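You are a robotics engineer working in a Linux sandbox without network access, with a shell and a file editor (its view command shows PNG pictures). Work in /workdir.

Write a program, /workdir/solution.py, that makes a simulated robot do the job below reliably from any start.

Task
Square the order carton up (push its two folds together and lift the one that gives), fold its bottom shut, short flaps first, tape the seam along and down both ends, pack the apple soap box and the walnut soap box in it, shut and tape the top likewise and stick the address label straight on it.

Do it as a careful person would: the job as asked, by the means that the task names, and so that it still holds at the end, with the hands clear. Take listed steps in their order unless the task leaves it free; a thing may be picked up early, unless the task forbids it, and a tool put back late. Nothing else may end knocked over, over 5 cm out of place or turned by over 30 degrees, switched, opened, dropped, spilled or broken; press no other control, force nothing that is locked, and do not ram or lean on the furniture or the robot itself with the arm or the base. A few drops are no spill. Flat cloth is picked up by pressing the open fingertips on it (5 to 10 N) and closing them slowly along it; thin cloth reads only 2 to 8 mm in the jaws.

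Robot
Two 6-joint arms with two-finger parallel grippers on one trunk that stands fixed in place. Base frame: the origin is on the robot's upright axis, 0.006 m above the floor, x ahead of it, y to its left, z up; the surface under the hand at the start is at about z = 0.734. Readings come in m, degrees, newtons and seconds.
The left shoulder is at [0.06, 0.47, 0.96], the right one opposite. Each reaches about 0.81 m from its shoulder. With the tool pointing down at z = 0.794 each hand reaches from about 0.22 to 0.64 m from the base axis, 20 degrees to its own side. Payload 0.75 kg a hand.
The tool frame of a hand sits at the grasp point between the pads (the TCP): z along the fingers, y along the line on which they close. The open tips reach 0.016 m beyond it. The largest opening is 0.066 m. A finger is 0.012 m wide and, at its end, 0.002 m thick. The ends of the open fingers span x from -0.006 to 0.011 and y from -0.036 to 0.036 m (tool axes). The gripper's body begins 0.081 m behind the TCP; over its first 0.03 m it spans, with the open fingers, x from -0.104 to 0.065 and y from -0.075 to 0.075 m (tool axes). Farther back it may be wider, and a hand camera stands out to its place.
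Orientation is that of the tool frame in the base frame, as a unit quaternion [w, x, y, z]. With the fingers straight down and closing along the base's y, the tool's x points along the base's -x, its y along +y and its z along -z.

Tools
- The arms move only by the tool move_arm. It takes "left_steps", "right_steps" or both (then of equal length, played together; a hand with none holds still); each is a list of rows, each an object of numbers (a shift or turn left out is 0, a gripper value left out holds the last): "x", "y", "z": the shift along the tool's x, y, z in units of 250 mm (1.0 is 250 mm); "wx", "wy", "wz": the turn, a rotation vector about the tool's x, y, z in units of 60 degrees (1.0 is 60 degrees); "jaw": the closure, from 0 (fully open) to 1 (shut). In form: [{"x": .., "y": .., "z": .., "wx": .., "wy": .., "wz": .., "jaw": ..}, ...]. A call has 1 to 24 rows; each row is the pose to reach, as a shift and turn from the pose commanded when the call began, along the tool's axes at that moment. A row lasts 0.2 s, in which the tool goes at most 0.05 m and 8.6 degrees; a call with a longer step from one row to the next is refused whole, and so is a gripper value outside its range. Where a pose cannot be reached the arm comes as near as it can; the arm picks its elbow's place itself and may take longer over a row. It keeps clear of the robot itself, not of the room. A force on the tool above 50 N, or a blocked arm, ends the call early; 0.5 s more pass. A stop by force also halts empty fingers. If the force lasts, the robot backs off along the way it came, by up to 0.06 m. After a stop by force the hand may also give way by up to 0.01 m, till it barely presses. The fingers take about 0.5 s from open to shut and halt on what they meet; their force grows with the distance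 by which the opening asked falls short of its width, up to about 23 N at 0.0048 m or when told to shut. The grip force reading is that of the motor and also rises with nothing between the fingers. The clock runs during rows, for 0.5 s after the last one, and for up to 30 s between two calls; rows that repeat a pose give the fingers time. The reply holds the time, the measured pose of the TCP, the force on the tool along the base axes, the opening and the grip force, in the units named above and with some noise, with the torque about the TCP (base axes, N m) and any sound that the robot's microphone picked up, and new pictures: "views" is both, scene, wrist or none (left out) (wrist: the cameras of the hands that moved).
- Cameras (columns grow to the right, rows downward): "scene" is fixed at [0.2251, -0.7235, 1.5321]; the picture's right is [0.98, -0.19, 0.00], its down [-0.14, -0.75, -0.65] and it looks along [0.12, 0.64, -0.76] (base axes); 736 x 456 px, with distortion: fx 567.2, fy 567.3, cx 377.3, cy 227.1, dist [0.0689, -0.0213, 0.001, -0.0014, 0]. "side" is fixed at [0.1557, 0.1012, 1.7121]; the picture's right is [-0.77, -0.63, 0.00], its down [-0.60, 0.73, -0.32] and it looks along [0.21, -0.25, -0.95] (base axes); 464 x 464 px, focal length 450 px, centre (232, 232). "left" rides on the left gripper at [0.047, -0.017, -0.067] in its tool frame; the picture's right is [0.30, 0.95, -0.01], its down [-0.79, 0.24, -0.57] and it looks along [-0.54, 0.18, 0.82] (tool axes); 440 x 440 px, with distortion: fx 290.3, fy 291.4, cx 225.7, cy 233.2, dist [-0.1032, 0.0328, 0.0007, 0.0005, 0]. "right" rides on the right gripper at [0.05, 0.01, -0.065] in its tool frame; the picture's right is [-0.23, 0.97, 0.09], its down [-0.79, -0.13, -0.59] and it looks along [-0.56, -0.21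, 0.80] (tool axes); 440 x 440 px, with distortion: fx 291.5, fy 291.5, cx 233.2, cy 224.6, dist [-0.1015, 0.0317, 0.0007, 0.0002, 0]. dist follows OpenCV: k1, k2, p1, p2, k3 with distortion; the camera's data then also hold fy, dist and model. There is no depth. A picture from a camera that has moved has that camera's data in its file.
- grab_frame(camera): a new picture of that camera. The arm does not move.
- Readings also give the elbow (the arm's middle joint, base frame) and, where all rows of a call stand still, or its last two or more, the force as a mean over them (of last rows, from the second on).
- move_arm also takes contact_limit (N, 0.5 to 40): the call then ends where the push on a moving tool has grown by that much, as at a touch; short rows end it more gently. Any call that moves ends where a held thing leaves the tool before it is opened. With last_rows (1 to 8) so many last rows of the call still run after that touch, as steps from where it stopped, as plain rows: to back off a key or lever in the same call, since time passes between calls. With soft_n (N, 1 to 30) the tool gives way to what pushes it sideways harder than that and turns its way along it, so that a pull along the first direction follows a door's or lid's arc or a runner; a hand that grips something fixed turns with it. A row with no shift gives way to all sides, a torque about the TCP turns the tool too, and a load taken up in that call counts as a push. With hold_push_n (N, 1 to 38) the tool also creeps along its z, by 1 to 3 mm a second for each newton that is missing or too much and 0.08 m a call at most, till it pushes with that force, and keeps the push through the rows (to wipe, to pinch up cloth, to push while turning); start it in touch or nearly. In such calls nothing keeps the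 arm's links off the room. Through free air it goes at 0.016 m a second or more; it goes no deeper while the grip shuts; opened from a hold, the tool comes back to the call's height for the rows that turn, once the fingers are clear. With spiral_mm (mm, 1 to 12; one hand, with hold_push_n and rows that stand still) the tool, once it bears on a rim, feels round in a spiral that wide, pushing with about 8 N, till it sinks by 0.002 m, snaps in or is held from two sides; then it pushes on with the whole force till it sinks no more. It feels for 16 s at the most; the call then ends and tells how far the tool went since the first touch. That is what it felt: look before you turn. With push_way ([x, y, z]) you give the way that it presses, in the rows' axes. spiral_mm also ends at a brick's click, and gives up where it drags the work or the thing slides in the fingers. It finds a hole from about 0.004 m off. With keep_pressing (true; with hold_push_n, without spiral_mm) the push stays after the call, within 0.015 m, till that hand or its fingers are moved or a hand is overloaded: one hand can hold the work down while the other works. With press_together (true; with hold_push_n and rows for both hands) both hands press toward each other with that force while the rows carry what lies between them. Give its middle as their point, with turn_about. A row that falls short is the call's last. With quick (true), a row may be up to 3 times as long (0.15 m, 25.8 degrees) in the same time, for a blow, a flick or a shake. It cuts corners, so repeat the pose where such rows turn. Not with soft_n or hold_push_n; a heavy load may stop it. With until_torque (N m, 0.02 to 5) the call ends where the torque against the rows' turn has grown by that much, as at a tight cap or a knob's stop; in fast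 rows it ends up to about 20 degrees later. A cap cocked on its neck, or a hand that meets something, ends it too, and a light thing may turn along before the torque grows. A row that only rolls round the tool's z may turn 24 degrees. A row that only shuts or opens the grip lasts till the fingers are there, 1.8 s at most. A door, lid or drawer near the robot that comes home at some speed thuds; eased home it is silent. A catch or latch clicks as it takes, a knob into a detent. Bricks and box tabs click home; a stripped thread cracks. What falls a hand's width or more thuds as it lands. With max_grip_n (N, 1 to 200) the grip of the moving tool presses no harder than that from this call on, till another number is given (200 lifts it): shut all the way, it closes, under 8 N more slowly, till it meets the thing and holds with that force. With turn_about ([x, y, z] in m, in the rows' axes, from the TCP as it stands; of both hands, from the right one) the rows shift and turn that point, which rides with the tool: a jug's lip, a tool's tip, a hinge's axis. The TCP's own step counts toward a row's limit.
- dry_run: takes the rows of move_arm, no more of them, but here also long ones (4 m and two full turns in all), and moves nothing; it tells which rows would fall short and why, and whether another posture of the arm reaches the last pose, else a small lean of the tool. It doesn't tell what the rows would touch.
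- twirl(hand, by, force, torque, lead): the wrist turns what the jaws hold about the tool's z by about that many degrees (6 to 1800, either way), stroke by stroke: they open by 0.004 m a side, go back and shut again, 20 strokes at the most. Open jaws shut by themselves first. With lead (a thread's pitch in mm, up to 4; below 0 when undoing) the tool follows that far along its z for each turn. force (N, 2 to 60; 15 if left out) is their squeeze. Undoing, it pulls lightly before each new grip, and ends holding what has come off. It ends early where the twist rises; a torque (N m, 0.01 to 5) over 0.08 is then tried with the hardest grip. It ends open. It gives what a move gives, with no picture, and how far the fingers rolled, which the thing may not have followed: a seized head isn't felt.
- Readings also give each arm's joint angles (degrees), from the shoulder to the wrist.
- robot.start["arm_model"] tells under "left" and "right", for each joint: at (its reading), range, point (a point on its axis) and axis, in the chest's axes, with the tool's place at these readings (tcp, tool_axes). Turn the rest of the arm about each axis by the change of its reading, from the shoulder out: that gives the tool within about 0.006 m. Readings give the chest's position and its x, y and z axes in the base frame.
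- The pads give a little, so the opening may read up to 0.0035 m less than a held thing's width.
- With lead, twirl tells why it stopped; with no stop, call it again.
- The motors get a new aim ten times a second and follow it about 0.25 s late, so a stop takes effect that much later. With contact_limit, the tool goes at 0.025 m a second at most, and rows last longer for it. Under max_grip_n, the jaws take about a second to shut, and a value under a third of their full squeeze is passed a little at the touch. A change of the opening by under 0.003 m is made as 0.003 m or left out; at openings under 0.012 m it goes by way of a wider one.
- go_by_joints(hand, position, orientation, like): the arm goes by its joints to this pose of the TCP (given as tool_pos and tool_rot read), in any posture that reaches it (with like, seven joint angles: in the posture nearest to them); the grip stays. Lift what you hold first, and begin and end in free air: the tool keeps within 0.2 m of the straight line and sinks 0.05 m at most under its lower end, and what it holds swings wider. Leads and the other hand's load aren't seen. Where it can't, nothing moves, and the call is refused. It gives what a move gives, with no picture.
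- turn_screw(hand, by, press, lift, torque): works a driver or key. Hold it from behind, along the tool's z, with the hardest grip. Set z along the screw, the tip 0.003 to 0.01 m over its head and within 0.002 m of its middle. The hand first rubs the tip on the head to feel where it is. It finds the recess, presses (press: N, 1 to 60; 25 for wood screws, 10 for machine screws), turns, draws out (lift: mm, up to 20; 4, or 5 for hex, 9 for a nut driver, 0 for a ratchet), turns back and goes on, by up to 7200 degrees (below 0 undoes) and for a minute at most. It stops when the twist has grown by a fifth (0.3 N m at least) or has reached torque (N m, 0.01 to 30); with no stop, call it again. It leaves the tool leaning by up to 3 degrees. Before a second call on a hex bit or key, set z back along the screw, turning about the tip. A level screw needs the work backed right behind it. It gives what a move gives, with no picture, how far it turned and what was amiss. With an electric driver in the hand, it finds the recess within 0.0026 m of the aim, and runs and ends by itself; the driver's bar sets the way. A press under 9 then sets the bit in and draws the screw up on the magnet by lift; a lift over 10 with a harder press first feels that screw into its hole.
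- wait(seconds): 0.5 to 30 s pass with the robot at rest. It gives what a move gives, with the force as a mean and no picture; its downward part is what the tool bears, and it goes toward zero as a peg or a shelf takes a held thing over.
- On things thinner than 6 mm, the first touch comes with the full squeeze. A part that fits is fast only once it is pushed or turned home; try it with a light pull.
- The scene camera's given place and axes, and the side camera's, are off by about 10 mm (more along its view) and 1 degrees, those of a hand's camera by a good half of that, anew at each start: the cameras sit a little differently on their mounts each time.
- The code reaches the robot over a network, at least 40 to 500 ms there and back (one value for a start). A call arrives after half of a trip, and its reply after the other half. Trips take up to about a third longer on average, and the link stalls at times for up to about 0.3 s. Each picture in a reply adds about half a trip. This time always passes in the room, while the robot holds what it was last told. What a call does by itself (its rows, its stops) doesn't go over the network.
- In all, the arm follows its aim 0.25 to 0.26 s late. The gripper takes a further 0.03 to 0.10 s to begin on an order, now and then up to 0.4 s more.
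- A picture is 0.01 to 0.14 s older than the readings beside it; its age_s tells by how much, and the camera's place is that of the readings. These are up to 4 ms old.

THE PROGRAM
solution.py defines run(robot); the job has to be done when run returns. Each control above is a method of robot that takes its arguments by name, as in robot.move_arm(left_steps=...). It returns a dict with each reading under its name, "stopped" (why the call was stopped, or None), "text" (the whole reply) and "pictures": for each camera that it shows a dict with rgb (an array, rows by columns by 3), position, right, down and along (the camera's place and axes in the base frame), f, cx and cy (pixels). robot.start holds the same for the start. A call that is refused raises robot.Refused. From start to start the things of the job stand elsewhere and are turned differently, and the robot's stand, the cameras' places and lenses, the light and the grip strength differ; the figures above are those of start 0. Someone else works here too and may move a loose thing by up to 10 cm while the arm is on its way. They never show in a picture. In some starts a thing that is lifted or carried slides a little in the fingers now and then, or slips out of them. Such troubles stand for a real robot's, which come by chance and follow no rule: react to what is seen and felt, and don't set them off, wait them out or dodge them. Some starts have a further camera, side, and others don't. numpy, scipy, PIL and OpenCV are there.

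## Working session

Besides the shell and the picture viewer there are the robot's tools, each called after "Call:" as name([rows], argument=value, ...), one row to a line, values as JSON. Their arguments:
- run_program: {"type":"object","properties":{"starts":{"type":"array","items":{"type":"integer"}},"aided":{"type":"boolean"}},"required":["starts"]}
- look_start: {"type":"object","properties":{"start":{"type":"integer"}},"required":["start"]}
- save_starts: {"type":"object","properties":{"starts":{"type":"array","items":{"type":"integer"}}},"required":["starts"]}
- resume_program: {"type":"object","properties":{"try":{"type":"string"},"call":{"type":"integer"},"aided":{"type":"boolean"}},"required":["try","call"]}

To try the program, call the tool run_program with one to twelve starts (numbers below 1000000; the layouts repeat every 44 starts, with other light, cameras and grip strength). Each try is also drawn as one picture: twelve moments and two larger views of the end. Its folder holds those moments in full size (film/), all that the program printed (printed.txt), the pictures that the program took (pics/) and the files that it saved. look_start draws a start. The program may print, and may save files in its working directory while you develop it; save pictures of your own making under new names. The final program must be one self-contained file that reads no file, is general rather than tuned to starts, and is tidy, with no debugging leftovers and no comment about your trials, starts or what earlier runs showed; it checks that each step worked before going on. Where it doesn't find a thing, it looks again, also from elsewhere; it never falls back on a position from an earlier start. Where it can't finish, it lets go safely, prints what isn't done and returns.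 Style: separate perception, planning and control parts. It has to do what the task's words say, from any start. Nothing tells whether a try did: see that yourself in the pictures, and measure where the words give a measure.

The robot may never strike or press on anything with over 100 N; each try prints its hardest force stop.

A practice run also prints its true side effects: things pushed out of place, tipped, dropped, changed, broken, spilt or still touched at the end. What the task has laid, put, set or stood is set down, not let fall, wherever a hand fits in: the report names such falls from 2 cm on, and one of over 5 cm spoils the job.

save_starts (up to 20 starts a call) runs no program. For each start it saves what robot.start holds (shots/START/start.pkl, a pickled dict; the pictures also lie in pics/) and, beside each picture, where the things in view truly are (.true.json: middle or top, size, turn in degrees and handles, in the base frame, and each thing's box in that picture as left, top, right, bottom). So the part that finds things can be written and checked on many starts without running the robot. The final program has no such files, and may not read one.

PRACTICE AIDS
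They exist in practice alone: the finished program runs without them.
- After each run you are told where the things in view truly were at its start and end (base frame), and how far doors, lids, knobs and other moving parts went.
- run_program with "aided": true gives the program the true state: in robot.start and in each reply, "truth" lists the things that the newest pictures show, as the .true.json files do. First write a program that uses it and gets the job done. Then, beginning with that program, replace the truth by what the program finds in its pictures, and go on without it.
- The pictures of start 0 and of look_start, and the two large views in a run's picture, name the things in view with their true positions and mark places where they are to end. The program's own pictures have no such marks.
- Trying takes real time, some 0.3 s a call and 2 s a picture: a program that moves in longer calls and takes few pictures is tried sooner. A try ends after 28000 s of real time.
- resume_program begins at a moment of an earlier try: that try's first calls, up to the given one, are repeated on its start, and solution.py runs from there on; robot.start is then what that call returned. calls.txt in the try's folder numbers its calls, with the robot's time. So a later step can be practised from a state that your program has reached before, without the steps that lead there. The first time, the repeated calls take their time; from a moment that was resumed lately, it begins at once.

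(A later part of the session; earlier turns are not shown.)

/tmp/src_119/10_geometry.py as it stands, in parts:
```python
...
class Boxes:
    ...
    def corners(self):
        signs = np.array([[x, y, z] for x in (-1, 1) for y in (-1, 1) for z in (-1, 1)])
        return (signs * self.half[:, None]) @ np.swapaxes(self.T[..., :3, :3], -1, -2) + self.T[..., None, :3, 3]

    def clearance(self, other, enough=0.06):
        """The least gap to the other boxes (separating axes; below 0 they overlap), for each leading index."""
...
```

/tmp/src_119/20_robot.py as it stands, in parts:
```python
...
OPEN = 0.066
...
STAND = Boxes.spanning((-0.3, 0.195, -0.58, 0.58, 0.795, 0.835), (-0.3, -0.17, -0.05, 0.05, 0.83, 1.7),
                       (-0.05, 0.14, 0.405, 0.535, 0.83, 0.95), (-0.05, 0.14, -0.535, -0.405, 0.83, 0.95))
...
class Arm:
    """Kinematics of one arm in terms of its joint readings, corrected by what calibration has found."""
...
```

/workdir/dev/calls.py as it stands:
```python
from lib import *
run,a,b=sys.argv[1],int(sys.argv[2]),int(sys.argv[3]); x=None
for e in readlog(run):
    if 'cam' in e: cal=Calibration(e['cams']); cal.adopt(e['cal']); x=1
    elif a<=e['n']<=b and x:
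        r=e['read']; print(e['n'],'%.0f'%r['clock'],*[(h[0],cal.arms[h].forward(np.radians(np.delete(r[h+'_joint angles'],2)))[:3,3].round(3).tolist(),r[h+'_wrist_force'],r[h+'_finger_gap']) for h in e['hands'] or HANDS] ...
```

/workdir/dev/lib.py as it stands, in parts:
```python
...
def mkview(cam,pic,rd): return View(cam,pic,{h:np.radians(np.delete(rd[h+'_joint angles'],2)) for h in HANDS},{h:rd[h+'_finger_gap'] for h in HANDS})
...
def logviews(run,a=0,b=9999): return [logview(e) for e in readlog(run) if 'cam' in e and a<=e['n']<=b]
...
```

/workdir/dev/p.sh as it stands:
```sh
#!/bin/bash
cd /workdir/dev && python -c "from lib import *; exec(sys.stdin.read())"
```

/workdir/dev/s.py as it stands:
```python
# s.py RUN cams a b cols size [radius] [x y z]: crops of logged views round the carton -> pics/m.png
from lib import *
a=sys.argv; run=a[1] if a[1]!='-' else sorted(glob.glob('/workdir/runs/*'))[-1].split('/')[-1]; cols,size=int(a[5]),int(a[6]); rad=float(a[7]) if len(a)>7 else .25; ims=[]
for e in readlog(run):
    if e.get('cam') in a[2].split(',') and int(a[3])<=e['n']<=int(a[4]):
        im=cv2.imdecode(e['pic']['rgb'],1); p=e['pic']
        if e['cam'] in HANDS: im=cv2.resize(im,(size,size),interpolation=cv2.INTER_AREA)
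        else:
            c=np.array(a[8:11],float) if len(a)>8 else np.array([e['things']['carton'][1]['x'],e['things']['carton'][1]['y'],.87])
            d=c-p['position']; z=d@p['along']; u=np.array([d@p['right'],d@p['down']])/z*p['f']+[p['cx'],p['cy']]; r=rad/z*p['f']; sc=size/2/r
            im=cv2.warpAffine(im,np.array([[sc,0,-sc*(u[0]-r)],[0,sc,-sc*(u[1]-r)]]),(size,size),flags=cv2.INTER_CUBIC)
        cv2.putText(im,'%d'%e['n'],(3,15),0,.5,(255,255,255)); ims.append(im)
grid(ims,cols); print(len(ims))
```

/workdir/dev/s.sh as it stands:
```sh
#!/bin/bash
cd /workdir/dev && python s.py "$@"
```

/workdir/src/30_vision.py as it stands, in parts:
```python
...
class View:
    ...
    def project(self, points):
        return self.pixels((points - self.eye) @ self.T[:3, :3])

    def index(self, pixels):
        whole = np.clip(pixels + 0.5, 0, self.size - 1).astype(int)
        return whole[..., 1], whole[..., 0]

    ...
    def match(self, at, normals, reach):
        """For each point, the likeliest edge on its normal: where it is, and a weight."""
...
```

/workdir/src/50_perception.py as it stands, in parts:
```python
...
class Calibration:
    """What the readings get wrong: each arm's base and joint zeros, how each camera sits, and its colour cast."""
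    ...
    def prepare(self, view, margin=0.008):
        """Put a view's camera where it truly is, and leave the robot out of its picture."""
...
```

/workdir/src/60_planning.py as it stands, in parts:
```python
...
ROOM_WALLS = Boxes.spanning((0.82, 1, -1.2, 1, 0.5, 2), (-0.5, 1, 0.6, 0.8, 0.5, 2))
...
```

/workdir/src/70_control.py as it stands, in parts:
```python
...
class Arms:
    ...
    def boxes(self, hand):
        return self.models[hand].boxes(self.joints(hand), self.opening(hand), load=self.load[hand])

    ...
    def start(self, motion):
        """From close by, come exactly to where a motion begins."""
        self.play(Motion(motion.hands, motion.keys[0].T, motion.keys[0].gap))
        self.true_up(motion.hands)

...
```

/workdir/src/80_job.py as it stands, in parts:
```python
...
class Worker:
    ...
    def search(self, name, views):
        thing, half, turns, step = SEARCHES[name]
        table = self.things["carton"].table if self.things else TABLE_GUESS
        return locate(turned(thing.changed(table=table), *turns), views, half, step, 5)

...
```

```bash
cd /workdir && dev/p.sh <<'EOF'
import glob
P=np.array(list(product(np.arange(.26,.54,.03),np.arange(-.3,.16,.03),(.74,.85,.96))))
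rows=[]
for d in sorted(glob.glob('/workdir/shots/*'),key=lambda d:int(d.split('/')[-1])):
    s=int(d.split('/')[-1]); st=start(s); cal=Calibration(st['pictures'])
    v=mkview('scene',st['pictures']['scene'],st); r=[]
    for q0 in (-70,-55,-40,-25,0,25):
        v.joints={'left':np.radians([0,-62,150,0,55,0]),'right':np.radians([q0,-62,150,0,55,0])}
        cal.prepare(v); r.append(v.clear[v.index(v.project(P))].mean())
    rows.append(r)
    if r[3]<0.8 or s<3: print(s,s%44,np.round(st['pictures']['scene']['position'],2),'side' in st['pictures'],np.round(r,2))
print(np.mean(rows,0),np.min(rows,0))
print(sum('side' in start(int(d.split('/')[-1]))['pictures'] for d in glob.glob('/workdir/shots/*')))
v=[v for v in logviews('126_start2220',0,8) if v.name=='scene'][0]; r=[]
for q0 in (-70,-55,-40,-25,0,25):
    v.joints={'left':np.radians([0,-62,150,0,55,0]),'right':np.radians([q0,-62,150,0,55,0])}
    v.cal.prepare(v); r.append(v.clear[v.index(v.project(P))].mean())
print(v.eye,np.round(r,2))
for q0 in (-70,-55,-40,-25):
    c=Arm('right').boxes(np.radians([q0,-62,150,0,55,0]),OPEN).corners().reshape(-1,3); print(q0,c.min(0),c.max(0), Arm('right').boxes(np.radians([q0,-62,150,0,55,0]),OPEN).clearance(STAND+ROOM_WALLS))
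EOF
```

```text
0 0 [ 0.23 -0.72  1.53] True [1.   1.   1.   0.99 0.9  0.93]
1 1 [ 0.35 -0.81  1.59] True [1. 1. 1. 1. 1. 1.]
2 2 [ 0.21 -0.61  1.64] True [1.   1.   1.   1.   0.99 0.95]
6 6 [ 0.1  -0.76  1.45] True [1.   0.99 0.92 0.79 0.6  0.62]
23 23 [ 0.2  -0.85  1.41] True [1.   1.   0.92 0.78 0.7  0.86]
24 24 [ 0.14 -0.83  1.37] True [1.   0.9  0.7  0.51 0.5  0.69]
200 24 [ 0.01 -0.77  1.37] True [0.64 0.46 0.33 0.25 0.2  0.27]
202 26 [-0.38 -0.7   1.66] True [0.56 0.67 0.74 0.77 0.8  0.73]
[0.9791 0.9755 0.9632 0.9378 0.9005 0.9154] [0.5625 0.4646 0.3312 0.2458 0.1958 0.2708]
60
[ 0.0263 -0.8456  1.3851] [0.75 0.52 0.36 0.29 0.26 0.41]
-70 [-0.0898 -0.6789  0.9799] [ 0.1875 -0.1815  1.2029] 0.029898773165692893
-55 [-0.1496 -0.6598  0.9799] [ 0.2217 -0.2034  1.2029] 0.029898773165692893
-40 [-0.1952 -0.6407  0.9799] [ 0.2448 -0.2434  1.2029] 0.029898773165692893
-25 [-0.2233 -0.61    0.9799] [ 0.2635 -0.2989  1.2029] 0.029898773165692893
```

```bash
cd /workdir && cat build.sh; ls dev; cat dev/harness.py 2>/dev/null
```

```text
#!/bin/bash
# build.sh final | build.sh [LAST step count] [RESUME ck path] [experiment file]
cd /workdir
if [ "$1" = final ]; then cat src/*.py | grep -v '#D$' > solution.py; else
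cat src/*.py dev/harness.py dev/why.py > solution.py
echo "LAST = ${1:-99}; RESUME = '/workdir/${2}'" >> solution.py
[ -n "$3" ] && cat "$3" >> solution.py
[ -n "$2" ] && python -c "
import pickle,sys
exec(open('/workdir/solution.py').read())
for f in sorted(glob.glob(RESUME.replace('@','*'))): n,k,j=pickle.load(open(f,'rb')); print(f.split('/')[-2],'resume at call',n,'step',k,'clock',j.arms.reading['clock'])"
fi
python -m py_compile solution.py && wc -l solution.py
base0.py
base1.py
cal0.py
cal1.py
cal2.py
cal3.pkl
cal3.py
cal4.py
cal5.pkl
cal7.pkl
calls.py
calt.py
col.py
d.sh
e.sh
exp_core.py
final_111.py
final_119.py
find1.py
folds.py
g.sh
gap_start104
gap_start109
gap_start119
harness.py
jumps.py
kfit.py
lag.py
layouts.pkl
layouts.py
lib.py
m.sh
maps.py
mock.py
mock0.py
mock_more.py
mockbot.py
mockck.py
mockmove.py
mockmove2.py
mont.py
moves.py
p.sh
plan.py
proof.py
rect.py
s.py
s.sh
scantest.py
sub.py
t.sh
t1.py
t2.py
tapeprof.py
th0.py
th1.py
tones.py
top.py
u.py
u.sh
v.py
why.py
x_tape.py


# ---- dev harness ----
import pickle, sys, types, traceback, time, glob, os
np.set_printoptions(precision=3, suppress=True, linewidth=200)
_m = types.ModuleType('sol'); sys.modules['sol'] = _m
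for _k, _v in list(globals().items()):
    if isinstance(_v, type) and _v.__module__ == Worker.__module__ or _k == 'Worker': setattr(_m, _k, _v)
for _v in list(vars(_m).values()):
    if isinstance(_v, type): _v.__module__ = 'sol'
class Proxy:
    def __init__(s, r): s.r = r; s.start = r.start; s.Refused = r.Refused; s.n = 0; s.truth = {}; s.fresh = set(); s.note(r.start); s.job = None; s.log = open('log.pkl', 'wb'); s.nv = 0
    def note(s, r):
        for t in r.get('truth') or []: n = t['name'].replace('order carton ', ''); s.truth[n] = t; s.fresh.add(n)
    def __getattr__(s, name):
        def call(**k):
            s.n += 1; r = getattr(s.r, name)(**k)
            if name != 'grab_frame': s.fresh = set()
            s.note(r); a = s.job.arms
            if name == 'grab_frame':
                c = k['camera']; pic = dict(r['pictures'][c]); pic['rgb'] = cv2.imencode('.png', pic['rgb'], [cv2.IMWRITE_PNG_COMPRESSION, 1])[1]
                e = dict(n=s.n, cam=c, pic=pic, truth=r.get('truth'), read={k: v for k, v in a.reading.items() if k not in ('pictures', 'text', 'truth')}, force=dict(a.force), things={n: (type(t).__name__, vars(t)) for n, t in s.job.things.items()}, cal=s.job.calibration.x, seats=getattr(s.job.calibration, 'seats', None), cams=s.job.calibration.cameras)
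            else:
                e = dict(n=s.n, call=name, read={k: v for k, v in r.items() if k not in ('pictures', 'truth')}, hands=[h for h in HANDS if h + '_steps' in k])
                if r.get('stopped') or r.get('heard'): D('!', r.get('stopped') or '', r.get('heard') or '')
            pickle.dump(e, s.log); s.log.flush()
            return r
        return call
_dbg = None
def D(*a):
    _dbg.write('%d %.0fs ' % (PX.n, PX.job.arms.reading['clock']) + ' '.join(str(np.round(x, 3) if isinstance(x, float) else x) for x in a) + '\n'); _dbg.flush()
def TR(tag=''):
    T = PX.truth; S = sorted(PX.fresh)
    D('  >>', tag, ' '.join(''.join(w[0] for w in n.replace('back', 'K').split()) + '=%.0f' % T[n]['now'] for n in S if abs(T[n].get('now', 0)) > 2 and n not in ('back wall', 'right wall')), *[(n[:8], T[n]['centre'], T[n].get('yaw'), T[n].get('tilt')) for n in SHOW if n in S])
def ST(*hands):
    a = PX.job.arms
    for h in hands or HANDS: D('  ', h[0], a.pose(h)[:3, 3], 'err', ((a.pose(h) - a.target(h))[:3, 3] * 1e3).round(), '%.0fdeg' % effort(a.pose(h), a.target(h), 9, 1), 'F', a.reading[h + '_wrist_force'], 'gap', a.opening(h))
def DRAW(tag, views, *things):
    ims = []
    for v in views:
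        im = v.rgb.copy(); im[~v.clear, 2] = im[~v.clear, 2] // 2 + 70; P = np.vstack([t.outline().points[v.sees(t.outline(), t.solids())] for t in things]); u = v.project(P)
        u = u if len(u) else np.zeros((1, 2)); lo, hi = np.clip(u.min(0) - 25, 0, v.size - 60).astype(int), np.clip(u.max(0) + 25, 60, v.size).astype(int); sc = 500 / (hi - lo).max()
        im = cv2.warpAffine(im, np.array([[sc, 0, -sc * lo[0]], [0, sc, -sc * lo[1]]]), (500, 500), flags=cv2.INTER_CUBIC)
        for p in (u - lo) * sc:
            if abs(p).max() < 3000: cv2.circle(im, tuple((p * 8).astype(int)), 7, (0, 255, 0), -1, cv2.LINE_AA, 3)
        cv2.putText(im, '%d %s' % (PX.n, tag), (3, 15), 0, .5, (255, 255, 255)); ims.append(im)
    cv2.imwrite('d%03d_%s.jpg' % (PX.n, tag), np.hstack(ims)[:, :, ::-1])
TRUE = {'carton': 'order carton', 'feeder': 'label feeder', 'gun': 'red tape gun', 'apple': 'apple soap box', 'walnut': 'walnut soap box', 'label': 'address label'}
def CMP(name, t, views):
    g = PX.truth.get(TRUE.get(name)); o = ''
    if g and (TRUE[name] in PX.fresh or name == 'feeder'):
        C = t.solids().T[[0, 2], :3, 3] if name == 'carton' else [t.place + UP * g['size'][2] / 2]
        o = ('err', min(((c - g['centre']) * 1e3 for c in C), key=np.linalg.norm).round(), '%.1f' % wrap(t.yaw - g['yaw'], 180))
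    D('  see', name, {k: round(float(v), 3 if k in 'xytable' else 1) for k, v in vars(t).items() if np.isscalar(v)}, 'agr', [(round(float(a), 2), int(n)) for a, n in (agreement(t, [v]) for v in views)], 'res %.2f' % resemblance(t, views), *o); DRAW(name, views, t)
def CK(tag):
    j = PX.job; keep = j.robot; j.robot = j.arms.robot = None; views = vars(j).pop('views', None)
    pickle.dump((PX.n, STEP[0], j), open('ck_%s.pkl' % tag, 'wb')); j.robot = j.arms.robot = keep; D('CK', tag)
    if views is not None: j.views = views
SHOW = ['order carton']; STEP = [0]; TRIES = 6
def run(robot):
    global PX, _dbg
    PX = Proxy(robot); _dbg = open('dbg.txt', 'w'); first = 0; t0 = time.process_time()
    if robot.start['clock'] > 0:
        PX.n, first, job = pickle.load(open(RESUME.replace('@', os.getcwd().split('_start')[-1]), 'rb')); job.robot = job.arms.robot = PX
        assert abs(job.arms.reading['clock'] - robot.start['clock']) < 40, (job.arms.reading['clock'], robot.start['clock'])
        if 'left_tool_pos' in robot.start: job.arms.reading = robot.start
    else: job = Job(PX)
    PX.job = job; STEP[0] = first
    try:
        for k, (words, step) in list(enumerate(job.steps()))[first:LAST]:
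            STEP[0] = k; D('=====', k, words)
            for attempt in range(TRIES):
                try:
                    if attempt: job.recover(); CK('%dr%d' % (k, attempt))
                    step(); break
                except (Trouble, robot.Refused) as e:
                    if attempt == TRIES - 1: raise
                    D('TROUBLE', repr(e), [l.name for l in traceback.extract_tb(e.__traceback__)][1:]); print('step', k, repr(e)[:100]); job.look(); TR()
            STEP[0] = k + 1; CK(str(k + 1))
        if 'experiment' in globals(): experiment(job)
    except Exception as e:
        D(traceback.format_exc()); print('FAILED in step', STEP[0], repr(e)[:150])
    import resource; print('clock %.0f calls %d cpu %.0f MB %d' % (job.arms.reading['clock'], PX.n, time.process_time() - t0, resource.getrusage(0).ru_maxrss / 1024))
def STEPWISE(job, motion, *phases, every=1, cams=('scene',)):
    keys = [k for k in motion.keys if k.phase in phases or not phases]
    for i in range(0, len(keys), every):
        m = copy.copy(motion); m.keys = keys[i:i + every]; job.arms.play(m); ST(*motion.hands); [job.view(c) for c in cams]; TR()
```

```bash
cd /workdir && for s in 2212 2222 2223; do grep -B4 -A5 "come loose" runs/126_start$s/dbg.txt | cut -c1-270; echo; done; grep -B22 -A3 "TROUBLE" runs/126_start2224/dbg.txt | cut -c1-200
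```

```text
511 974s   spread 0.0
514 986s    l [0.342 0.061 0.812] err [-1. -1.  1.] 0deg F [7.6, -15.9, 0.6] gap 0.014
514 986s    r [ 0.387 -0.097  0.81 ] err [-5.  3. -1.] 1deg F [0.3, 11.9, 9.7] gap 0.015
516 986s   >>  Kbf=90 fbf=90 lbf=90 ltf=155 lw=88 rbf=90 rtf=156 ('order ca', [0.433, 0.007, 0.782], -72.0, 90)
521 990s ! come loose
528 1003s ! come loose
535 1015s   see carton {'x': 0.368, 'y': -0.016, 'yaw': 107.8, 'table': 0.729, 'below': 90.0, 'corner': 93.1, 'flap0': 0.1, 'flap1': 95.0, 'flap2': 1.4, 'flap3': 94.5} agr [(0.48, 208), (0.49, 108), (0.33, 101), (0.43, 119)] res 0.67 err [ 5.  2. -1.] -1.2
535 1015s   see carton {'x': 0.368, 'y': -0.016, 'yaw': 107.8, 'table': 0.729, 'below': 90.0, 'corner': 93.1, 'flap0': 0.1, 'flap1': 95.0, 'flap2': 1.4, 'flap3': 94.5} agr [(0.48, 208), (0.49, 108), (0.33, 101), (0.43, 119)] res 0.67 err [ 5.  2. -1.] -1.2
543 1036s   see carton {'x': 0.368, 'y': -0.017, 'yaw': 108.6, 'table': 0.729, 'below': 90.0, 'corner': 92.4, 'flap0': 0.4, 'flap1': 96.5, 'flap2': 0.4, 'flap3': 95.2} agr [(0.67, 265), (0.6, 115), (0.64, 258)] res 0.72 err [ 5.  1. -1.] -0.4
543 1036s flaps [ 0.352 95.     0.418 92.5  ]
543 1036s   >>   ('order ca', [0.435, 0.009, 0.782], -71.0, 90)

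492 1004s   spread 0.002
495 1018s    l [0.34  0.061 0.828] err [-2. -1.  1.] 0deg F [9.1, -16.0, -1.9] gap 0.015
495 1018s    r [ 0.387 -0.097  0.826] err [-5.  2. -1.] 1deg F [-1.0, 9.7, 7.0] gap 0.015
497 1018s   >>  Kbf=90 fbf=90 lbf=90 ltf=156 lw=87 rbf=90 rtf=156 ('order ca', [0.437, 0.01, 0.795], -72.0, 90)
502 1022s ! come loose
513 1036s   see carton {'x': 0.366, 'y': -0.018, 'yaw': 108.1, 'table': 0.745, 'below': 90.0, 'corner': 93.3, 'flap0': -0.6, 'flap1': 90.9, 'flap2': -0.1, 'flap3': 93.0} agr [(0.59, 124), (0.59, 129), (0.39, 61), (0.25, 67)] res 0.86 err [ 1. -0.  2.] -0.9
513 1036s flaps [-0.628 92.5   -0.137 95.   ]
513 1036s   >>  Kbf=90 fbf=90 lbf=90 ltf=94 lw=87 rbf=90 rtf=94 ('order ca', [0.437, 0.011, 0.795], -71.0, 90)
513 1036s CK 10
513 1036s ===== 10 shut and tape the top

478 897s   spread 0.003
481 910s    l [0.342 0.059 0.82 ] err [-2. -1. -0.] 0deg F [10.4, -19.2, -2.7] gap 0.013
481 910s    r [ 0.392 -0.099  0.818] err [-3.  2. -2.] 1deg F [-1.0, 10.2, 8.3] gap 0.014
483 910s   >>  Kbf=90 fbf=90 lbf=90 ltf=155 lw=87 rbf=90 rtf=156 ('order ca', [0.442, 0.008, 0.79], -71.0, 90)
488 914s ! come loose
495 926s ! come loose
502 938s   see carton {'x': 0.367, 'y': -0.022, 'yaw': 108.1, 'table': 0.737, 'below': 90.0, 'corner': 93.2, 'flap0': -2.4, 'flap1': 95.6, 'flap2': 1.4, 'flap3': 94.8} agr [(0.57, 224), (0.53, 118), (0.24, 90), (0.34, 77)] res 0.87 err [-3. -1. -0.] -0.9
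502 938s   see carton {'x': 0.368, 'y': -0.021, 'yaw': 108.8, 'table': 0.737, 'below': 90.0, 'corner': 93.0, 'flap0': -0.6, 'flap1': 94.9, 'flap2': 0.4, 'flap3': 94.8} agr [(0.55, 224), (0.53, 117), (0.23, 91), (0.37, 77)] res 0.87 err [-2.  0. -0.] -0.2
510 959s   see carton {'x': 0.368, 'y': -0.022, 'yaw': 108.9, 'table': 0.737, 'below': 90.0, 'corner': 92.7, 'flap0': -0.1, 'flap1': 94.1, 'flap2': 0.5, 'flap3': 94.0} agr [(0.54, 284), (0.62, 287), (0.64, 245)] res 0.90 err [-3. -0. -0.] -0.1
510 959s flaps [-0.129 95.     0.498 95.   ]
510 959s   >>  lw=87 ('order ca', [0.442, 0.007, 0.79], -71.0, 90)

537 1202s   see carton {'x': 0.418, 'y': -0.093, 'yaw': 139.2, 'table': 0.736, 'below': 90.0, 'corner': 93.1, 'flap0': 52.8, 'flap1': 91.1, 'flap2': 2.3, 'flap3': 97.3} agr [(0.65, 277), (0.64, 197), 
546 1221s    l [ 0.47  -0.019  0.829] err [-2.  1. -4.] 1deg F [-2.9, 10.8, -0.2] gap 0.0
546 1221s    r [ 0.389 -0.132  0.912] err [-1.  1. -0.] 1deg F [-5.2, -7.3, 6.5] gap 0.034
548 1221s   >>  Kbf=90 Ktf=28 fbf=90 ftf=53 lbf=90 ltf=93 lw=88 rbf=90 rtf=94 ('order ca', [0.461, -0.031, 0.791], -39.0, 90)
548 1221s   spread 0.002
550 1231s    l [ 0.467 -0.021  0.825] err [-4. -1. -8.] 1deg F [-6.3, 6.3, -0.1] gap 0.0
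550 1231s    r [ 0.41  -0.106  0.865] err [-2. -0.  2.] 1deg F [-7.0, -8.4, 17.4] gap 0.033
552 1231s   >>  Kbf=90 Ktf=90 fbf=90 ftf=53 lbf=90 ltf=93 lw=88 rbf=90 rtf=94 ('order ca', [0.463, -0.03, 0.791], -39.0, 90)
557 1236s   see carton {'x': 0.415, 'y': -0.093, 'yaw': 139.8, 'table': 0.736, 'below': 90.0, 'corner': 92.9, 'flap0': 53.4, 'flap1': 91.8, 'flap2': 54.6, 'flap3': 96.9} agr [(0.71, 256), (0.66, 191),
557 1236s flaps [52.5   91.781 55.    96.897]
557 1236s   >>  Kbf=90 Ktf=53 fbf=90 ftf=53 lbf=90 ltf=93 lw=88 rbf=90 rtf=94 ('order ca', [0.462, -0.03, 0.791], -39.0, 90)
559 1247s CK long10
559 1247s take the gun {'lean': 42, 'turn': 7} 0.764
563 1252s   see gun {'x': 0.421, 'y': -0.611, 'yaw': -3.5, 'table': 0.736, 'cost': 0.0} agr [(0.71, 148), (0.74, 123), (0.89, 114)] res 0.91 err [-6. -2. -3.] -0.5
578 1292s ! short [np.float64(-0.0693160216192051)]
583 1297s held -0.038 0.025 50.302 -0.017 [array([ 0.65, 76.  ]), array([0., 0.]), array([0., 0.])] 0.6094
583 1297s   true middle [ 2.  2. -4.]
583 1297s hold the flaps down {'along': 0.065, 'aside': 0, 'lean': 37, 'swing': 0, 'roll': -1} 0.326
587 1303s   see carton {'x': 0.415, 'y': -0.095, 'yaw': 140.9, 'table': 0.736, 'below': 90.0, 'corner': 92.5, 'flap0': 53.8, 'flap1': 89.5, 'flap2': 54.4, 'flap3': 96.7} agr [(0.78, 106), (0.76, 242),
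593 1314s   see carton {'x': 0.416, 'y': -0.093, 'yaw': 140.2, 'table': 0.736, 'below': 90.0, 'corner': 92.1, 'flap0': 88.3, 'flap1': 89.2, 'flap2': 90.4, 'flap3': 89.8} agr [(0.83, 130), (0.79, 201),
595 1318s !  rip
596 1328s   roller 1 [-90.  17.  -3.] behind -0.01 pull 1.2
596 1328s TROUBLE Trouble("the tape doesn't run off in one piece") ['shut', 'tape', 'roll']
598 1328s   >>  Ktf=90 ftf=90 ltf=93 lw=87 rbf=90 rtf=94 ('order ca', [0.462, -0.031, 0.791], -39.0, 90)
601 1335s !  snap
618 1379s   see carton {'x': 0.414, 'y': -0.094, 'yaw': 140.8, 'table': 0.736, 'below': 90.0, 'corner': 92.6, 'flap0': 83.8, 'flap1': 88.7, 'flap2': 89.9, 'flap3': 89.4} agr [(0.55, 276), (0.71, 255)]
```

```bash
cd /workdir && cat src/66_skills2.py
```

```text
def wall_for(hand, carton, walls):
    """Of two opposite walls, the one on this hand's side."""
    return max(walls, key=lambda wall: carton.walls()[wall, 1, 1] * Arm(hand).sign)


def handling(carton, styles, goal, turn, height, higher=0.0):
    """The open fingertips squeeze the end walls, lift the carton to a height, turn it over about the line between them
    and set it down at the goal.

    A hand's style is the slant of the line through its two fingertips, and its tilt about that line at the start and
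    at the end; tilted by more than some 15 degrees, fingertips don't grip. Phases: squeeze; lift; turn; set down; off.
    """
    slack = 0.0
    if isinstance(carton, LyingCarton):  # the squeeze brings leaning walls upright
        slack, carton = 0.8 * WIDTH * abs(cos(carton.corner)), carton.changed(corner=90)
    middle, place, axis, solids, grips = carton.middle[:3, 3], goal.middle[:3, 3], seam_of(carton)[1], carton.solids(), []
    wanted = (0.1 + goal.table - np.array([middle[2], place[2]])).clip(0, (0.018, 0.012))
    for hand, (slant, *tilts) in styles.items():  # off the middle of the wall, where the hand would be too near the table
        raised = (wanted + (0, higher * (1 - 0.5 * abs(sin(slant))))) @ [UP, UP @ rotation(axis, turn)]
        wall = shifted(carton.walls()[wall_for(hand, carton, SHORT)], raised)
        grips.append((wall @ pose(-0.004 * Y, spin(1, np.radians(slant)) @ axes(Y, X)), tilts))
    swivel = azimuth(seam_of(goal)[1]) - azimuth(axis)

    def key(part, above=0.0, clear=0.0, high=0.0):
        turned_over = about(middle, UP, part * swivel) @ about(middle, axis, part * turn)
        lift = carton.table + max(above - solids.at(turned_over).corners()[..., 2].min(), high - middle[2])
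        moved, T = shifted(turned_over, part * (place - middle) * [1, 1, 0] + lift * UP), []
        for grip, tilts in grips:
            tilt = np.interp(part, (0, 1), tilts)
            T.append(moved @ backed(backed(grip, clear + 0.007 * abs(sin(tilt))) @ pose(R=spin(1, np.radians(tilt))), TIP))
        return dict(T=T, force=[(moved @ grip)[:3, 2] * (0 if clear else 12) for grip, _ in grips], work=solids.at(moved))

    cost = goal.cost + height + 10 * higher + sum(0.05 + 0.3 * abs(sin(slant)) for slant, _, _ in styles.values())
    motion = Motion(styles, gap=0.056, **key(0, clear=0.025 + slack), cost=cost)
    motion.to(**key(0, clear=0.003), step=0.01).to(**key(0), rows=6).to(rows=2).then().to(**key(0, 0.025), step=0.005).then()
    for part in np.linspace(0, 1, abs(turn) // 20 + 3):
        motion.to(**key(part, 0.025, high=height), step=0.01, turn=4)
    motion.then().to(**key(1, 0.025), step=0.01).to(**key(1, 0.001), step=0.004).then()
    return motion.to(**key(1, clear=0.002), rows=6).to(**key(1, clear=0.025), step=0.012)


LIFTING = dict(make=handling, styles=list(product((0, 40, 140, 180, 220, 320), (-9, 9), (-9, 9))), height=(0.15, 0.21))
STANDING_UP = dict(LIFTING, turn=[90], higher=(0, 0.028))
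CARRYING = dict(LIFTING, turn=[0], height=[0])


def shoving(thing, hand, spot, way, gap, lean, roll, swing=0, room=0.03):
    """Two fingertips push a thing from a spot at its side, as far as way goes. Phases: down; push; off."""
    out = -unit(way)
    touch = tool_at(apply(thing.T, spot), rotation(UP, swing) @ axes(leaning(out, lean), roll * np.cross(UP, out)))
    motion = Motion(hand, shifted(touch, 0.03 * UP + room * out), gap, thing.solids(), cost=0.005 * abs(swing)).by(-0.03 * UP).then()
    return motion.to(touch, step=0.008).by(way, step=0.008, carry=True).then().by(room * out, step=0.01).by(0.04 * UP)


def pushing(soap, goal, **how):
    """Shut fingertips shove a soap box along one of its own axes."""
    way = goal.place - soap.place
    spot = 0.018 * UP - unit(way) @ soap.T[:3, :3] * (np.array(soap.size) / 2 + 0.006)
    return shoving(soap, spot=spot, way=way, gap=0, room=0.007, **how)


SHOVING = dict(make=shoving, lean=(35, 45, 55), roll=(1, -1))
PUSHING = dict(make=pushing, hand=HANDS, lean=(15, 35, 55), roll=(1, -1), swing=(0, 45, -45, 90, -90, 135, -135))


def folding(carton, styles, flaps, hard=1.0):
    """A hand lays its outer pad on a flap and folds it in. The other one does the same with the opposite flap, or else
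    backs that wall up with its shut fingers.

    The short flaps are pressed far into the carton, so that they spring back to level. A hand's style is its roll, and
    its lean outward and along the crease. Phases: down; begin to fold; fold; ease off.
    """
    short, gap = flaps[0] in SHORT, 0.034
    backing, steadying = (0.012, 0.08) if carton.flaps[flaps[0] - 2] < 10 else (-0.018, 0.35)  # the lower it is backed, the sooner it tips

    def key(angle, part=1.0, clear=0.0, above=0.0):
        T, forces, gaps = [], [], []
        bend = max(angle, min(*carton.flaps[list(flaps)], 85))
        lever = np.interp(bend, (100, 140), (0.05, 0.037)) if short else 0.056
        for hand, (roll, lean, sideways) in styles.items():
            wall = wall_for(hand, carton, SHORT if short else LONG)
            crease, inward, _, hinge = carton.hinges()[wall, :3].T
            onto, along = cos(bend) * inward - sin(bend) * UP, sin(bend) * inward + cos(bend) * UP
            force = part * (0.2 if short else 0.39) / lever * (hard * onto - steadying * cos(bend) * along * (len(flaps) == 1))
            if wall in flaps:
                spot, lean = hinge + lever * along - (0.003 + clear) * onto, np.interp(bend, (100, 140), (lean, 2))
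            else:
                spot, force = hinge + backing * UP - (0.006 + clear) * inward, max(force @ inward, 0) * inward
            tilted = rotation(np.cross(UP, crease) * np.sign(crease @ Y) * -Arm(hand).sign, sideways)
            R = tilted @ axes(leaning(-inward, lean), roll * inward)
            gaps.append(gap * (wall in flaps))
            T.append(tool_at(spot + above * UP, R, -roll * gaps[-1] / 2))
            forces.append(force)
        return dict(T=T, force=forces, gap=gaps, work=carton.folded(flaps, bend).solids())

    motion = Motion(styles, **key(0, 0, 0.012, 0.05), cost=sum(0.01 * (lean + abs(sideways)) for _, lean, sideways in styles.values()))
    motion.to(**key(0, 0, 0.012), step=0.012).then().to(**key(0, 0), rows=3).to(**key(10), rows=5).to(**key(25), rows=3).then()
    for angle in range(30, 101 if short else 91, 10):
        motion.to(**key(angle), rows=2)
    if short:
        gap = 0.016
        for angle in (110, 125, 140, 152):
            motion.to(**key(angle), rows=3)
    motion.then()
    for angle, part in ((135, 0.6), (115, 0.3), (90, 0)) if short else ((70, 0.4), (52, 0)):
        motion.to(**key(angle, part), rows=3)
    return motion.to(**key(angle, 0, 0.008)).by(0.055 * UP)


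FOLDING = {SHORT: dict(make=folding, flaps=[SHORT], styles=list(product((1, -1), (20, 28), (0, -8, 8)))),
           **{(flap,): dict(make=folding, flaps=[(flap,)], styles=list(product((1, -1), (15, 30, 40), (0, 15, 30, 40))))
              for flap in range(4)}}


def seam_of(carton):
    """The middle of the shut carton's top, and the way along its seam to the left."""
    return carton.middle[:3, 3] + (HEIGHT + CARD) / 2 * UP, carton.T[:3, 0] * np.sign(carton.T[1, 0])


def holding(carton, along, aside, lean, swing, roll):
    """The left fingertips press the carton's top down: astride the seam, or aside from it. Phases: on; off."""
    top, ahead = seam_of(carton)
    out = rotation(UP, -swing) @ ahead
    touch = tool_at(top + along * ahead + aside * np.cross(ahead, UP) + 0.007 * UP, axes(leaning(out, lean), roll * np.cross(out, UP)))
    motion = Motion("left", shifted(touch, (0.03 if aside else 0.075) * UP), 0.034 if aside else OPEN, carton.folded().solids(),
                    cost=0.005 * lean)
    for angle in () if aside else (48, 60, 75):
        motion.to(shifted(touch, 0.058 * cos(angle) * UP), 2 * (WIDTH / 2 - 0.058 * sin(angle)), -10 * UP * (angle > 50), step=0.008,
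                  rows=3)
    motion.to(touch, 0.034, step=0.008).to(force=-17 * UP, rows=4).then()
    return motion.to(force=0, rows=3).by(0.04 * UP, step=0.012)


HOLDING_ASTRIDE = dict(make=holding, along=[0.065], aside=[0], lean=(25, 37), swing=[0], roll=(1, -1))
HOLDING_ASIDE = dict(make=holding, along=(0, 0.03, 0.06), aside=[0.06], lean=(30, 40), swing=(70, 90, 110), roll=(1, -1))


def taking(thing, hand, grip, height, turn=0, cost=0.0):
    """The jaws may stand turned a little against the thing, which then gives way. Phases: down to it; up."""
    grasp = thing.T @ grip
    twisted = about(grasp[:3, 3], UP, turn)
    motion = Motion(hand, shifted(twisted @ grasp, min(height, 0.07) * UP), thing.gap, thing.solids()[:3], cost=cost + 0.05 * abs(turn))
    motion.grip, motion.breadth = grip, thing.breadth
    return motion.to(twisted @ grasp, step=0.012).then().by(height * UP, gap=0, step=0.008, carry=True)


def laying(thing, hand, grip):
    """Phases: down onto the table; up without it."""
    grasp = thing.T @ grip
    motion = Motion(hand, shifted(grasp, 0.05 * UP), 0, cost=thing.cost)
    motion.load[hand] = thing.solids().at(inverse(grasp)).grown(-0.008)
    return motion.to(shifted(grasp, 0.015 * UP), step=0.012).to(grasp, step=0.004).then().by(0.06 * UP, gap=thing.gap, step=0.012)


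def taking_gun(gun, lean, turn):
    return taking(gun, "right", HeldGun(lean).grip, 0.1, turn, 0.2 * abs(lean - 42))


def taping(carton, held, first, last, pull=1.2, firm=5.5):
    """The roller starts on one end wall, goes up it, along the seam and down the other end wall, where the tape is cut.

    The handle's slope (from level and ahead) goes from first to last; pull is the force that unwinds the tape, and firm
    presses it on. The roller is led round the edges at a distance, so as not to catch on them, and is pressed on again
    close behind them, since a long free span of tape snaps.
    Phases: onto the wall and a little way up; over the edge; along a part of the seam; on and over the edge; down; cut; off.
    """
    (top, ahead), end, grip, solids = seam_of(carton), LENGTH / 2 + CARD, held.grip, carton.folded().solids()
    depth = 0.046 if carton.below else 0.054  # the top's tape stops short of the bottom's

    def key(along, down, facing, slope, press=0.0, drag=pull, clear=0.0):
        def direction(degrees):
            return cos(degrees) * ahead + sin(degrees) * UP

        R = axes(np.cross(UP, ahead), direction(slope + 90))
        gun = pose(top + along * ahead - down * UP + (0.0125 + clear) * direction(facing) - R @ Gun.roller, R)
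        return dict(T=gun @ grip, force=drag * direction(facing - 90) - press * direction(facing), work=solids)

    motion = Motion("right", gap=0, **key(-end, depth, 180, first, 0, 0, 0.03), cost=0.1 * (abs(first - 90) + abs(last - 28)))
    motion.load["right"] = held.solids()
    motion.to(**key(-end, depth, 180, first, 0, 0), step=0.008).to(**key(-end, depth, 180, first, firm, 0), rows=6).to(rows=2)
    motion.to(**key(-end, depth - 0.014, 180, first, firm), rows=4).then()
    motion.to(**key(-end, 0.014, 180, first, firm), step=0.006).to(**key(-end, 0.003, 180, first, 1.5), rows=6)
    motion.to(**key(-end, -0.008, 180, first), rows=4).to(**key(-end, -0.008, 120, first), rows=3)
    motion.to(**key(0.005 - end, -0.007, 90, first), rows=3).to(**key(0.014 - end, -0.005, 90, first), rows=4).then()
    motion.to(**key(0.015 - end, 0, 90, first), rows=2).to(**key(0.016 - end, 0, 90, first, firm), rows=5)
    motion.to(**key(-0.02, 0, 90, 85, firm + 1), step=0.008).then()
    for part in np.arange(1, 9) / 8:
        motion.to(**key(-0.02 + part * (end + 0.005), 0, 90, 85 + part * (last - 85), firm + 0.8 - part), rows=3)
    motion.to(**key(end, 0, 90, last, 2), rows=5).to(**key(end + 0.004, -0.003, 70, last), rows=4)
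    motion.to(**key(end + 0.014, -0.006, 0, last), rows=5).to(**key(end + 0.014, 0.008, 0, last), rows=5).then()
    motion.to(**key(end + 0.012, 0.008, 0, last)).to(**key(end, 0.008, 0, last, 0.5), rows=4)
    motion.to(**key(end, 0.009, 0, last, firm), rows=6).to(**key(end, depth, 0, last, firm), step=0.006).then()
    for slope in (35, 42, 49, 56):
        motion.to(**key(end, depth, 0, slope, 4.5, 0), turn=2)
    return motion.then().to(**key(end, depth, 0, 56, 0, 0, 0.022), step=0.005).by(0.06 * UP)


TAKING_GUN = dict(make=taking_gun, lean=(42, 35), turn=(0, 7, -7))
TAPING = dict(make=taping, first=(90, 84), last=(28, 34))
PACKING_GRIP = pose((-0.024, 0, 0.027), axes(leaning(X, 12), -Y))  # high and near one end, so that the hand has room in the carton
PACKING_LOAD = Soap(0, 0, 0, 0).solids().at(inverse(PACKING_GRIP))


def taking_soap(soap, end):
    return taking(soap, "left", pose(R=rotation(UP, end)) @ PACKING_GRIP, 0.05)


def packing(carton, hand, slot, side, tilt, entry):
    """The hand leans across the carton and sets the soap down beside its middle. Phases: down; out."""
    ahead = seam_of(carton)[1]
    across = np.cross(UP, ahead)

    def key(tilt, above):
        T = pose(R=rotation(across, tilt) @ axes(leaning(side * across, 30), side * np.cross(across, UP)))
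        soap = PACKING_LOAD.at(T)
        low = np.r_[soap.T[0, :2, 3], soap.corners()[..., 2].min()]
        return shifted(T, carton.place + 0.031 * slot * ahead - 0.021 * side * across + (1.3 * CARD + above) * UP - low)

    way = [key(entry * -Arm(hand).sign, HEIGHT + FLAP + 0.015), key(-tilt * slot, 0.085), key(-tilt * slot, 0)]
    motion = Motion(hand, way[0], 0, cost=0.04 * tilt + 0.005 * entry)
    motion.load[hand] = PACKING_LOAD.grown(-0.01)
    motion.around = carton.folded(angle=0).solids().grown(-0.002)  # flaps that lean in a little give way
    motion.to(way[1], step=0.012, turn=4).to(way[2], step=0.007).then()
    return motion.to(way[1], OPEN, step=0.01).to(way[0], step=0.015)


TAKING_SOAP = dict(make=taking_soap, end=(0, 180))
PACKING = dict(make=packing, side=(1, -1), tilt=(6, 14), entry=(0, 15, 30))


PINCH = 0.014  # how much of the label's length is between the fingers
SAG = 12  # by how many degrees it hangs down from them


def label_grip(swing, roll):
    """The tool's pose on the label, in a frame at the pinched end whose y runs along the label and whose z is its face."""
    return tool_at((0.03 * sin(swing), PINCH - 0.004 * abs(sin(swing)), 0), axes(heading(90 + swing), roll * UP))


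def taking_label(feeder, hand, bend, swing, roll):
    """The fingers come round the label's free end, which they bend up as they shut. Phases: in; up."""
    front = pose((0, Feeder.label_front, Feeder.top + 0.001))
    pinch = feeder.T @ about(apply(front, (PINCH + 0.002) * Y), X, -bend) @ front @ label_grip(swing, roll)
    motion = Motion(hand, shifted(pinch, -0.025 * feeder.T[:3, 1]), 0.04, feeder.solids()[:1], cost=0.03 * bend + 0.01 * abs(swing))
    motion.to(pinch, step=0.006).then().by(0.03 * UP + 0.006 * feeder.T[:3, 1], gap=0, step=0.005)
    return motion.by(0.035 * UP + 0.018 * feeder.T[:3, 1], step=0.005).by(0.05 * UP, step=0.008)


def laying_label(carton, hand, grip, way, bend):
    """The label's free end comes down first, and the rest is lowered after it. Phases: down; fingers off."""
    top, ahead = seam_of(carton)

    def key(height):
        span = np.sqrt(Label.length ** 2 - min(1.1 * height, Label.length * sin(bend + SAG)) ** 2)
        return pose(top - way * ahead * (span - Label.length / 2) + height * UP, axes(UP, way * ahead) @ rotation(X, -bend)) @ grip

    motion = Motion(hand, key(0.125), 0, carton.solids(), cost=0.02 * abs(bend - 40))
    for height in (0.085, 0.07, 0.055, 0.04, 0.028):
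        motion.to(key(height), step=0.005)
    motion.then().by(0.004 * UP, gap=0.016, rows=4)
    return motion.to(backed(motion.keys[-1].T[0], 0.04), step=0.005).by(0.04 * UP)


def pressing(carton, hand, spots, lean, toward, roll):
    """The fingertips dab the top to either side of the seam, at spots (along it, apart). Phases: all but lifting off; off."""
    top, ahead = seam_of(carton)
    R = axes(leaning(toward * ahead, lean), roll * np.cross(ahead, UP))
    motion = Motion(hand, tool_at(top + spots[0][0] * ahead + 0.05 * UP, R), spots[0][1], carton.solids(), cost=0.03 * abs(lean - 22))
    for k, (along, gap) in enumerate(spots):
        motion.to(tool_at(top + along * ahead + 0.012 * UP, R), gap, step=0.012).by(-0.01 * UP, rows=2).to(force=-7 * UP, rows=3).to(rows=2)
        if k == len(spots) - 1:
            motion.then()
        motion.by(0.008 * UP, force=0, rows=3)
    return motion.by(0.04 * UP)


TAKING_LABEL = dict(make=taking_label, hand=["left"], bend=(20, 27, 35, 50), swing=(-50, -25, 0, 25), roll=(1, -1))
LAYING_LABEL = dict(make=laying_label, hand=["left"], way=(1, -1), bend=(30, 40, 50))
PRESSING = dict(make=pressing, lean=(5, 22, 32), toward=(1, -1), roll=(1, -1))
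```

```bash
cd /workdir/dev; cat tapeprof.py; python tapeprof.py 126_start2224; grep -A60 "TROUBLE" ../runs/126_start2224/dbg.txt | grep -v " see " | cut -c1-160 | head -50
```

```text
from lib import *
import glob,re
for f in sorted(glob.glob('/workdir/runs/%s_start*/dbg.txt'%sys.argv[1])):
    L=open(f).read().split('\n'); ns=[int(l.split()[0]) for l in L if re.search('tape (left|right)',l)]; out=[]
    for e in readlog(f.split('/')[-2]):
        if 'cam' in e and e['n'] in ns:
            v=logview(e); c=Carton(0,0,0,0); vars(c).update(e['things']['carton'][1]); w=c.walls()[wall_for(e['cam'],c,SHORT)]
            S=[]
            for z in np.arange(0.0495,0.005,-0.003):
                t=[np.median(v.tone[v.index(v.project(apply(w,list(product(p,[-CARD/2],[z])))))],0) for p in ((-0.008,-.004,0,.004,0.008),(-0.05,-0.04,0.04,0.05))]
                S.append((t[0]-t[1])@(1,-1,-.3))
            S=np.array(S); out.append(e['cam'][0]+''.join('#' if s>0.45*np.sort(S)[-5] else '.' for s in S))
    print(f.split('/')[-2],*out)
596 1328s TROUBLE Trouble("the tape doesn't run off in one piece") ['shut', 'tape', 'roll']
598 1328s   >>  Ktf=90 ftf=90 ltf=93 lw=87 rbf=90 rtf=94 ('order ca', [0.462, -0.031, 0.791], -39.0, 90)
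601 1335s !  snap
622 1379s astray []
622 1379s CK 10r1
622 1379s CK long10
622 1379s take the gun {'lean': 42, 'turn': 0} 0.525
641 1430s held -0.036 0.026 42.021 -0.016 [array([ 0.63, 90.  ]), array([0.51, 8.  ]), array([0.75, 1.  ])] 0.704
641 1430s   true middle [ 1.  3. -4.]
641 1430s hold the flaps down {'along': 0.065, 'aside': 0, 'lean': 37, 'swing': 0, 'roll': -1} 0.33
656 1455s !  rip, rip
657 1460s !  rip
657 1466s   roller 1 [-90.  15.  -2.] behind -0.011 pull 1.2
658 1466s !  rip, rip, rip
658 1470s   roller 2 [-17.  17.   1.] behind -0.003 pull 1.2
661 1470s   >>  Ktf=90 ftf=90 ltf=93 lw=87 rbf=90 rtf=94 ('order ca', [0.463, -0.033, 0.791], -39.0, 90)
666 1485s !  rip, rip, rip
667 1491s !  rip
667 1496s   roller 3 [140. -14.   3.] behind -0.006 pull 1.2
668 1496s !  rip, rip, snap, rip
668 1501s   roller 4 [128. -48.   8.] behind -0.002 pull 1.2
669 1501s !  snap
690 1559s   tape left [ 0.036 -0.164 -0.406]
695 1574s   tape right [ 0.066 -0.102 -0.292]
698 1585s CK 11
698 1585s ===== 11 lay the label on the carton
700 1585s take the label {'hand': 'left', 'bend': 20, 'swing': -25, 'roll': 1} 1.223
714 1615s lay the label on the carton {'hand': 'left', 'way': -1, 'bend': 40} 0.283
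737 1663s CK 12
737 1663s ===== 12 press the label on
739 1670s press the label on {'hand': 'right', 'lean': 22, 'toward': -1, 'roll': 1} 0.011
762 1734s CK 13
762 1734s ===== 13 leave the tape gun as it lay
762 1734s move the gun {'hand': 'right', 'side': 1, 'lean': 0, 'tilt': 0, 'height': 0.002} 0.258
772 1751s    r [ 0.368 -0.573  0.768] err [ 0.  3. -1.] 1deg F [0.0, 2.4, 6.8] gap 0.022
779 1762s CK 14
```

```bash
cd /workdir && python - <<'EOF'
import glob,re,collections
C=collections.Counter()
for f in sorted(glob.glob('/workdir/runs/1[12]*_start*/dbg.txt')):
    L=open(f).read().split('\n'); seq=''
    for l in L:
        if 'hold the flaps down' in l: seq=''
        m=re.match(r'(\d+) \d+s !  (.*)',l)
        if m: seq+='('+''.join(w.strip()[0] for w in m.group(2).split(','))+')'
        m=re.search(r'roller (\d)',l)
        if m:
            seq+=m.group(1)
            if m.group(1)=='1': C[seq]+=1
for k,v in C.most_common(): print(v,k)
EOF
```

```text
33 (r)(r)1
33 (rr)(r)1
2 (rsrsr)(r)1
1 (rsr)(r)1
1 (r)(rr)1
1 (rsr)(rr)1
1 (r)1
```

```bash
cd /workdir/dev && python tapeprof.py 126; cd ..; dev/s.sh 126_start2224 scene,left,right,side 594 700 6 300; python dev/calls.py 126_start2224 593 603 2>&1 | cut -c1-250 | tail -20
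```

```text
126_start2211 l############### r############### l############### r###############
126_start2212 l############### r############### l############### r###############
126_start2219 l############### r############### l############### r###############
126_start2220 l############### r############### l############### r###############
126_start2221 l############### r############### l############### r###############
126_start2222 l############### r############### l############### r###############
126_start2223 l############### r############### l############### r###############
126_start2224 l############### r############### l############### r###############
126_start2225 l############### r############### l############### r###############
29
594 1318 ('r', [0.564, -0.211, 0.978], [-7.8, -3.4, -4.2], 0.0217) 
595 1323 ('r', [0.536, -0.187, 0.989], [6.4, -1.7, -9.2], 0.0224) 
596 1328 ('r', [0.518, -0.169, 1.04], [9.5, 4.8, -2.2], 0.022) 
599 1332 ('l', [0.357, -0.044, 0.855], [-4.3, 7.6, 5.1], 0.0331) ('r', [0.519, -0.172, 1.042], [6.0, 3.6, -2.1], 0.022) 
600 1335 ('l', [0.358, -0.046, 0.919], [1.7, -1.1, -4.7], 0.0331) 
601 1338 ('r', [0.52, -0.173, 1.102], [-2.4, -1.4, -7.6], 0.0217) 
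602 1344 ('l', [0.299, 0.41, 1.004], [4.4, -0.1, 0.8], 0.0331) 
603 1345 ('l', [0.244, 0.47, 1.002], [3.2, 0.5, 2.2], 0.0331) 
```

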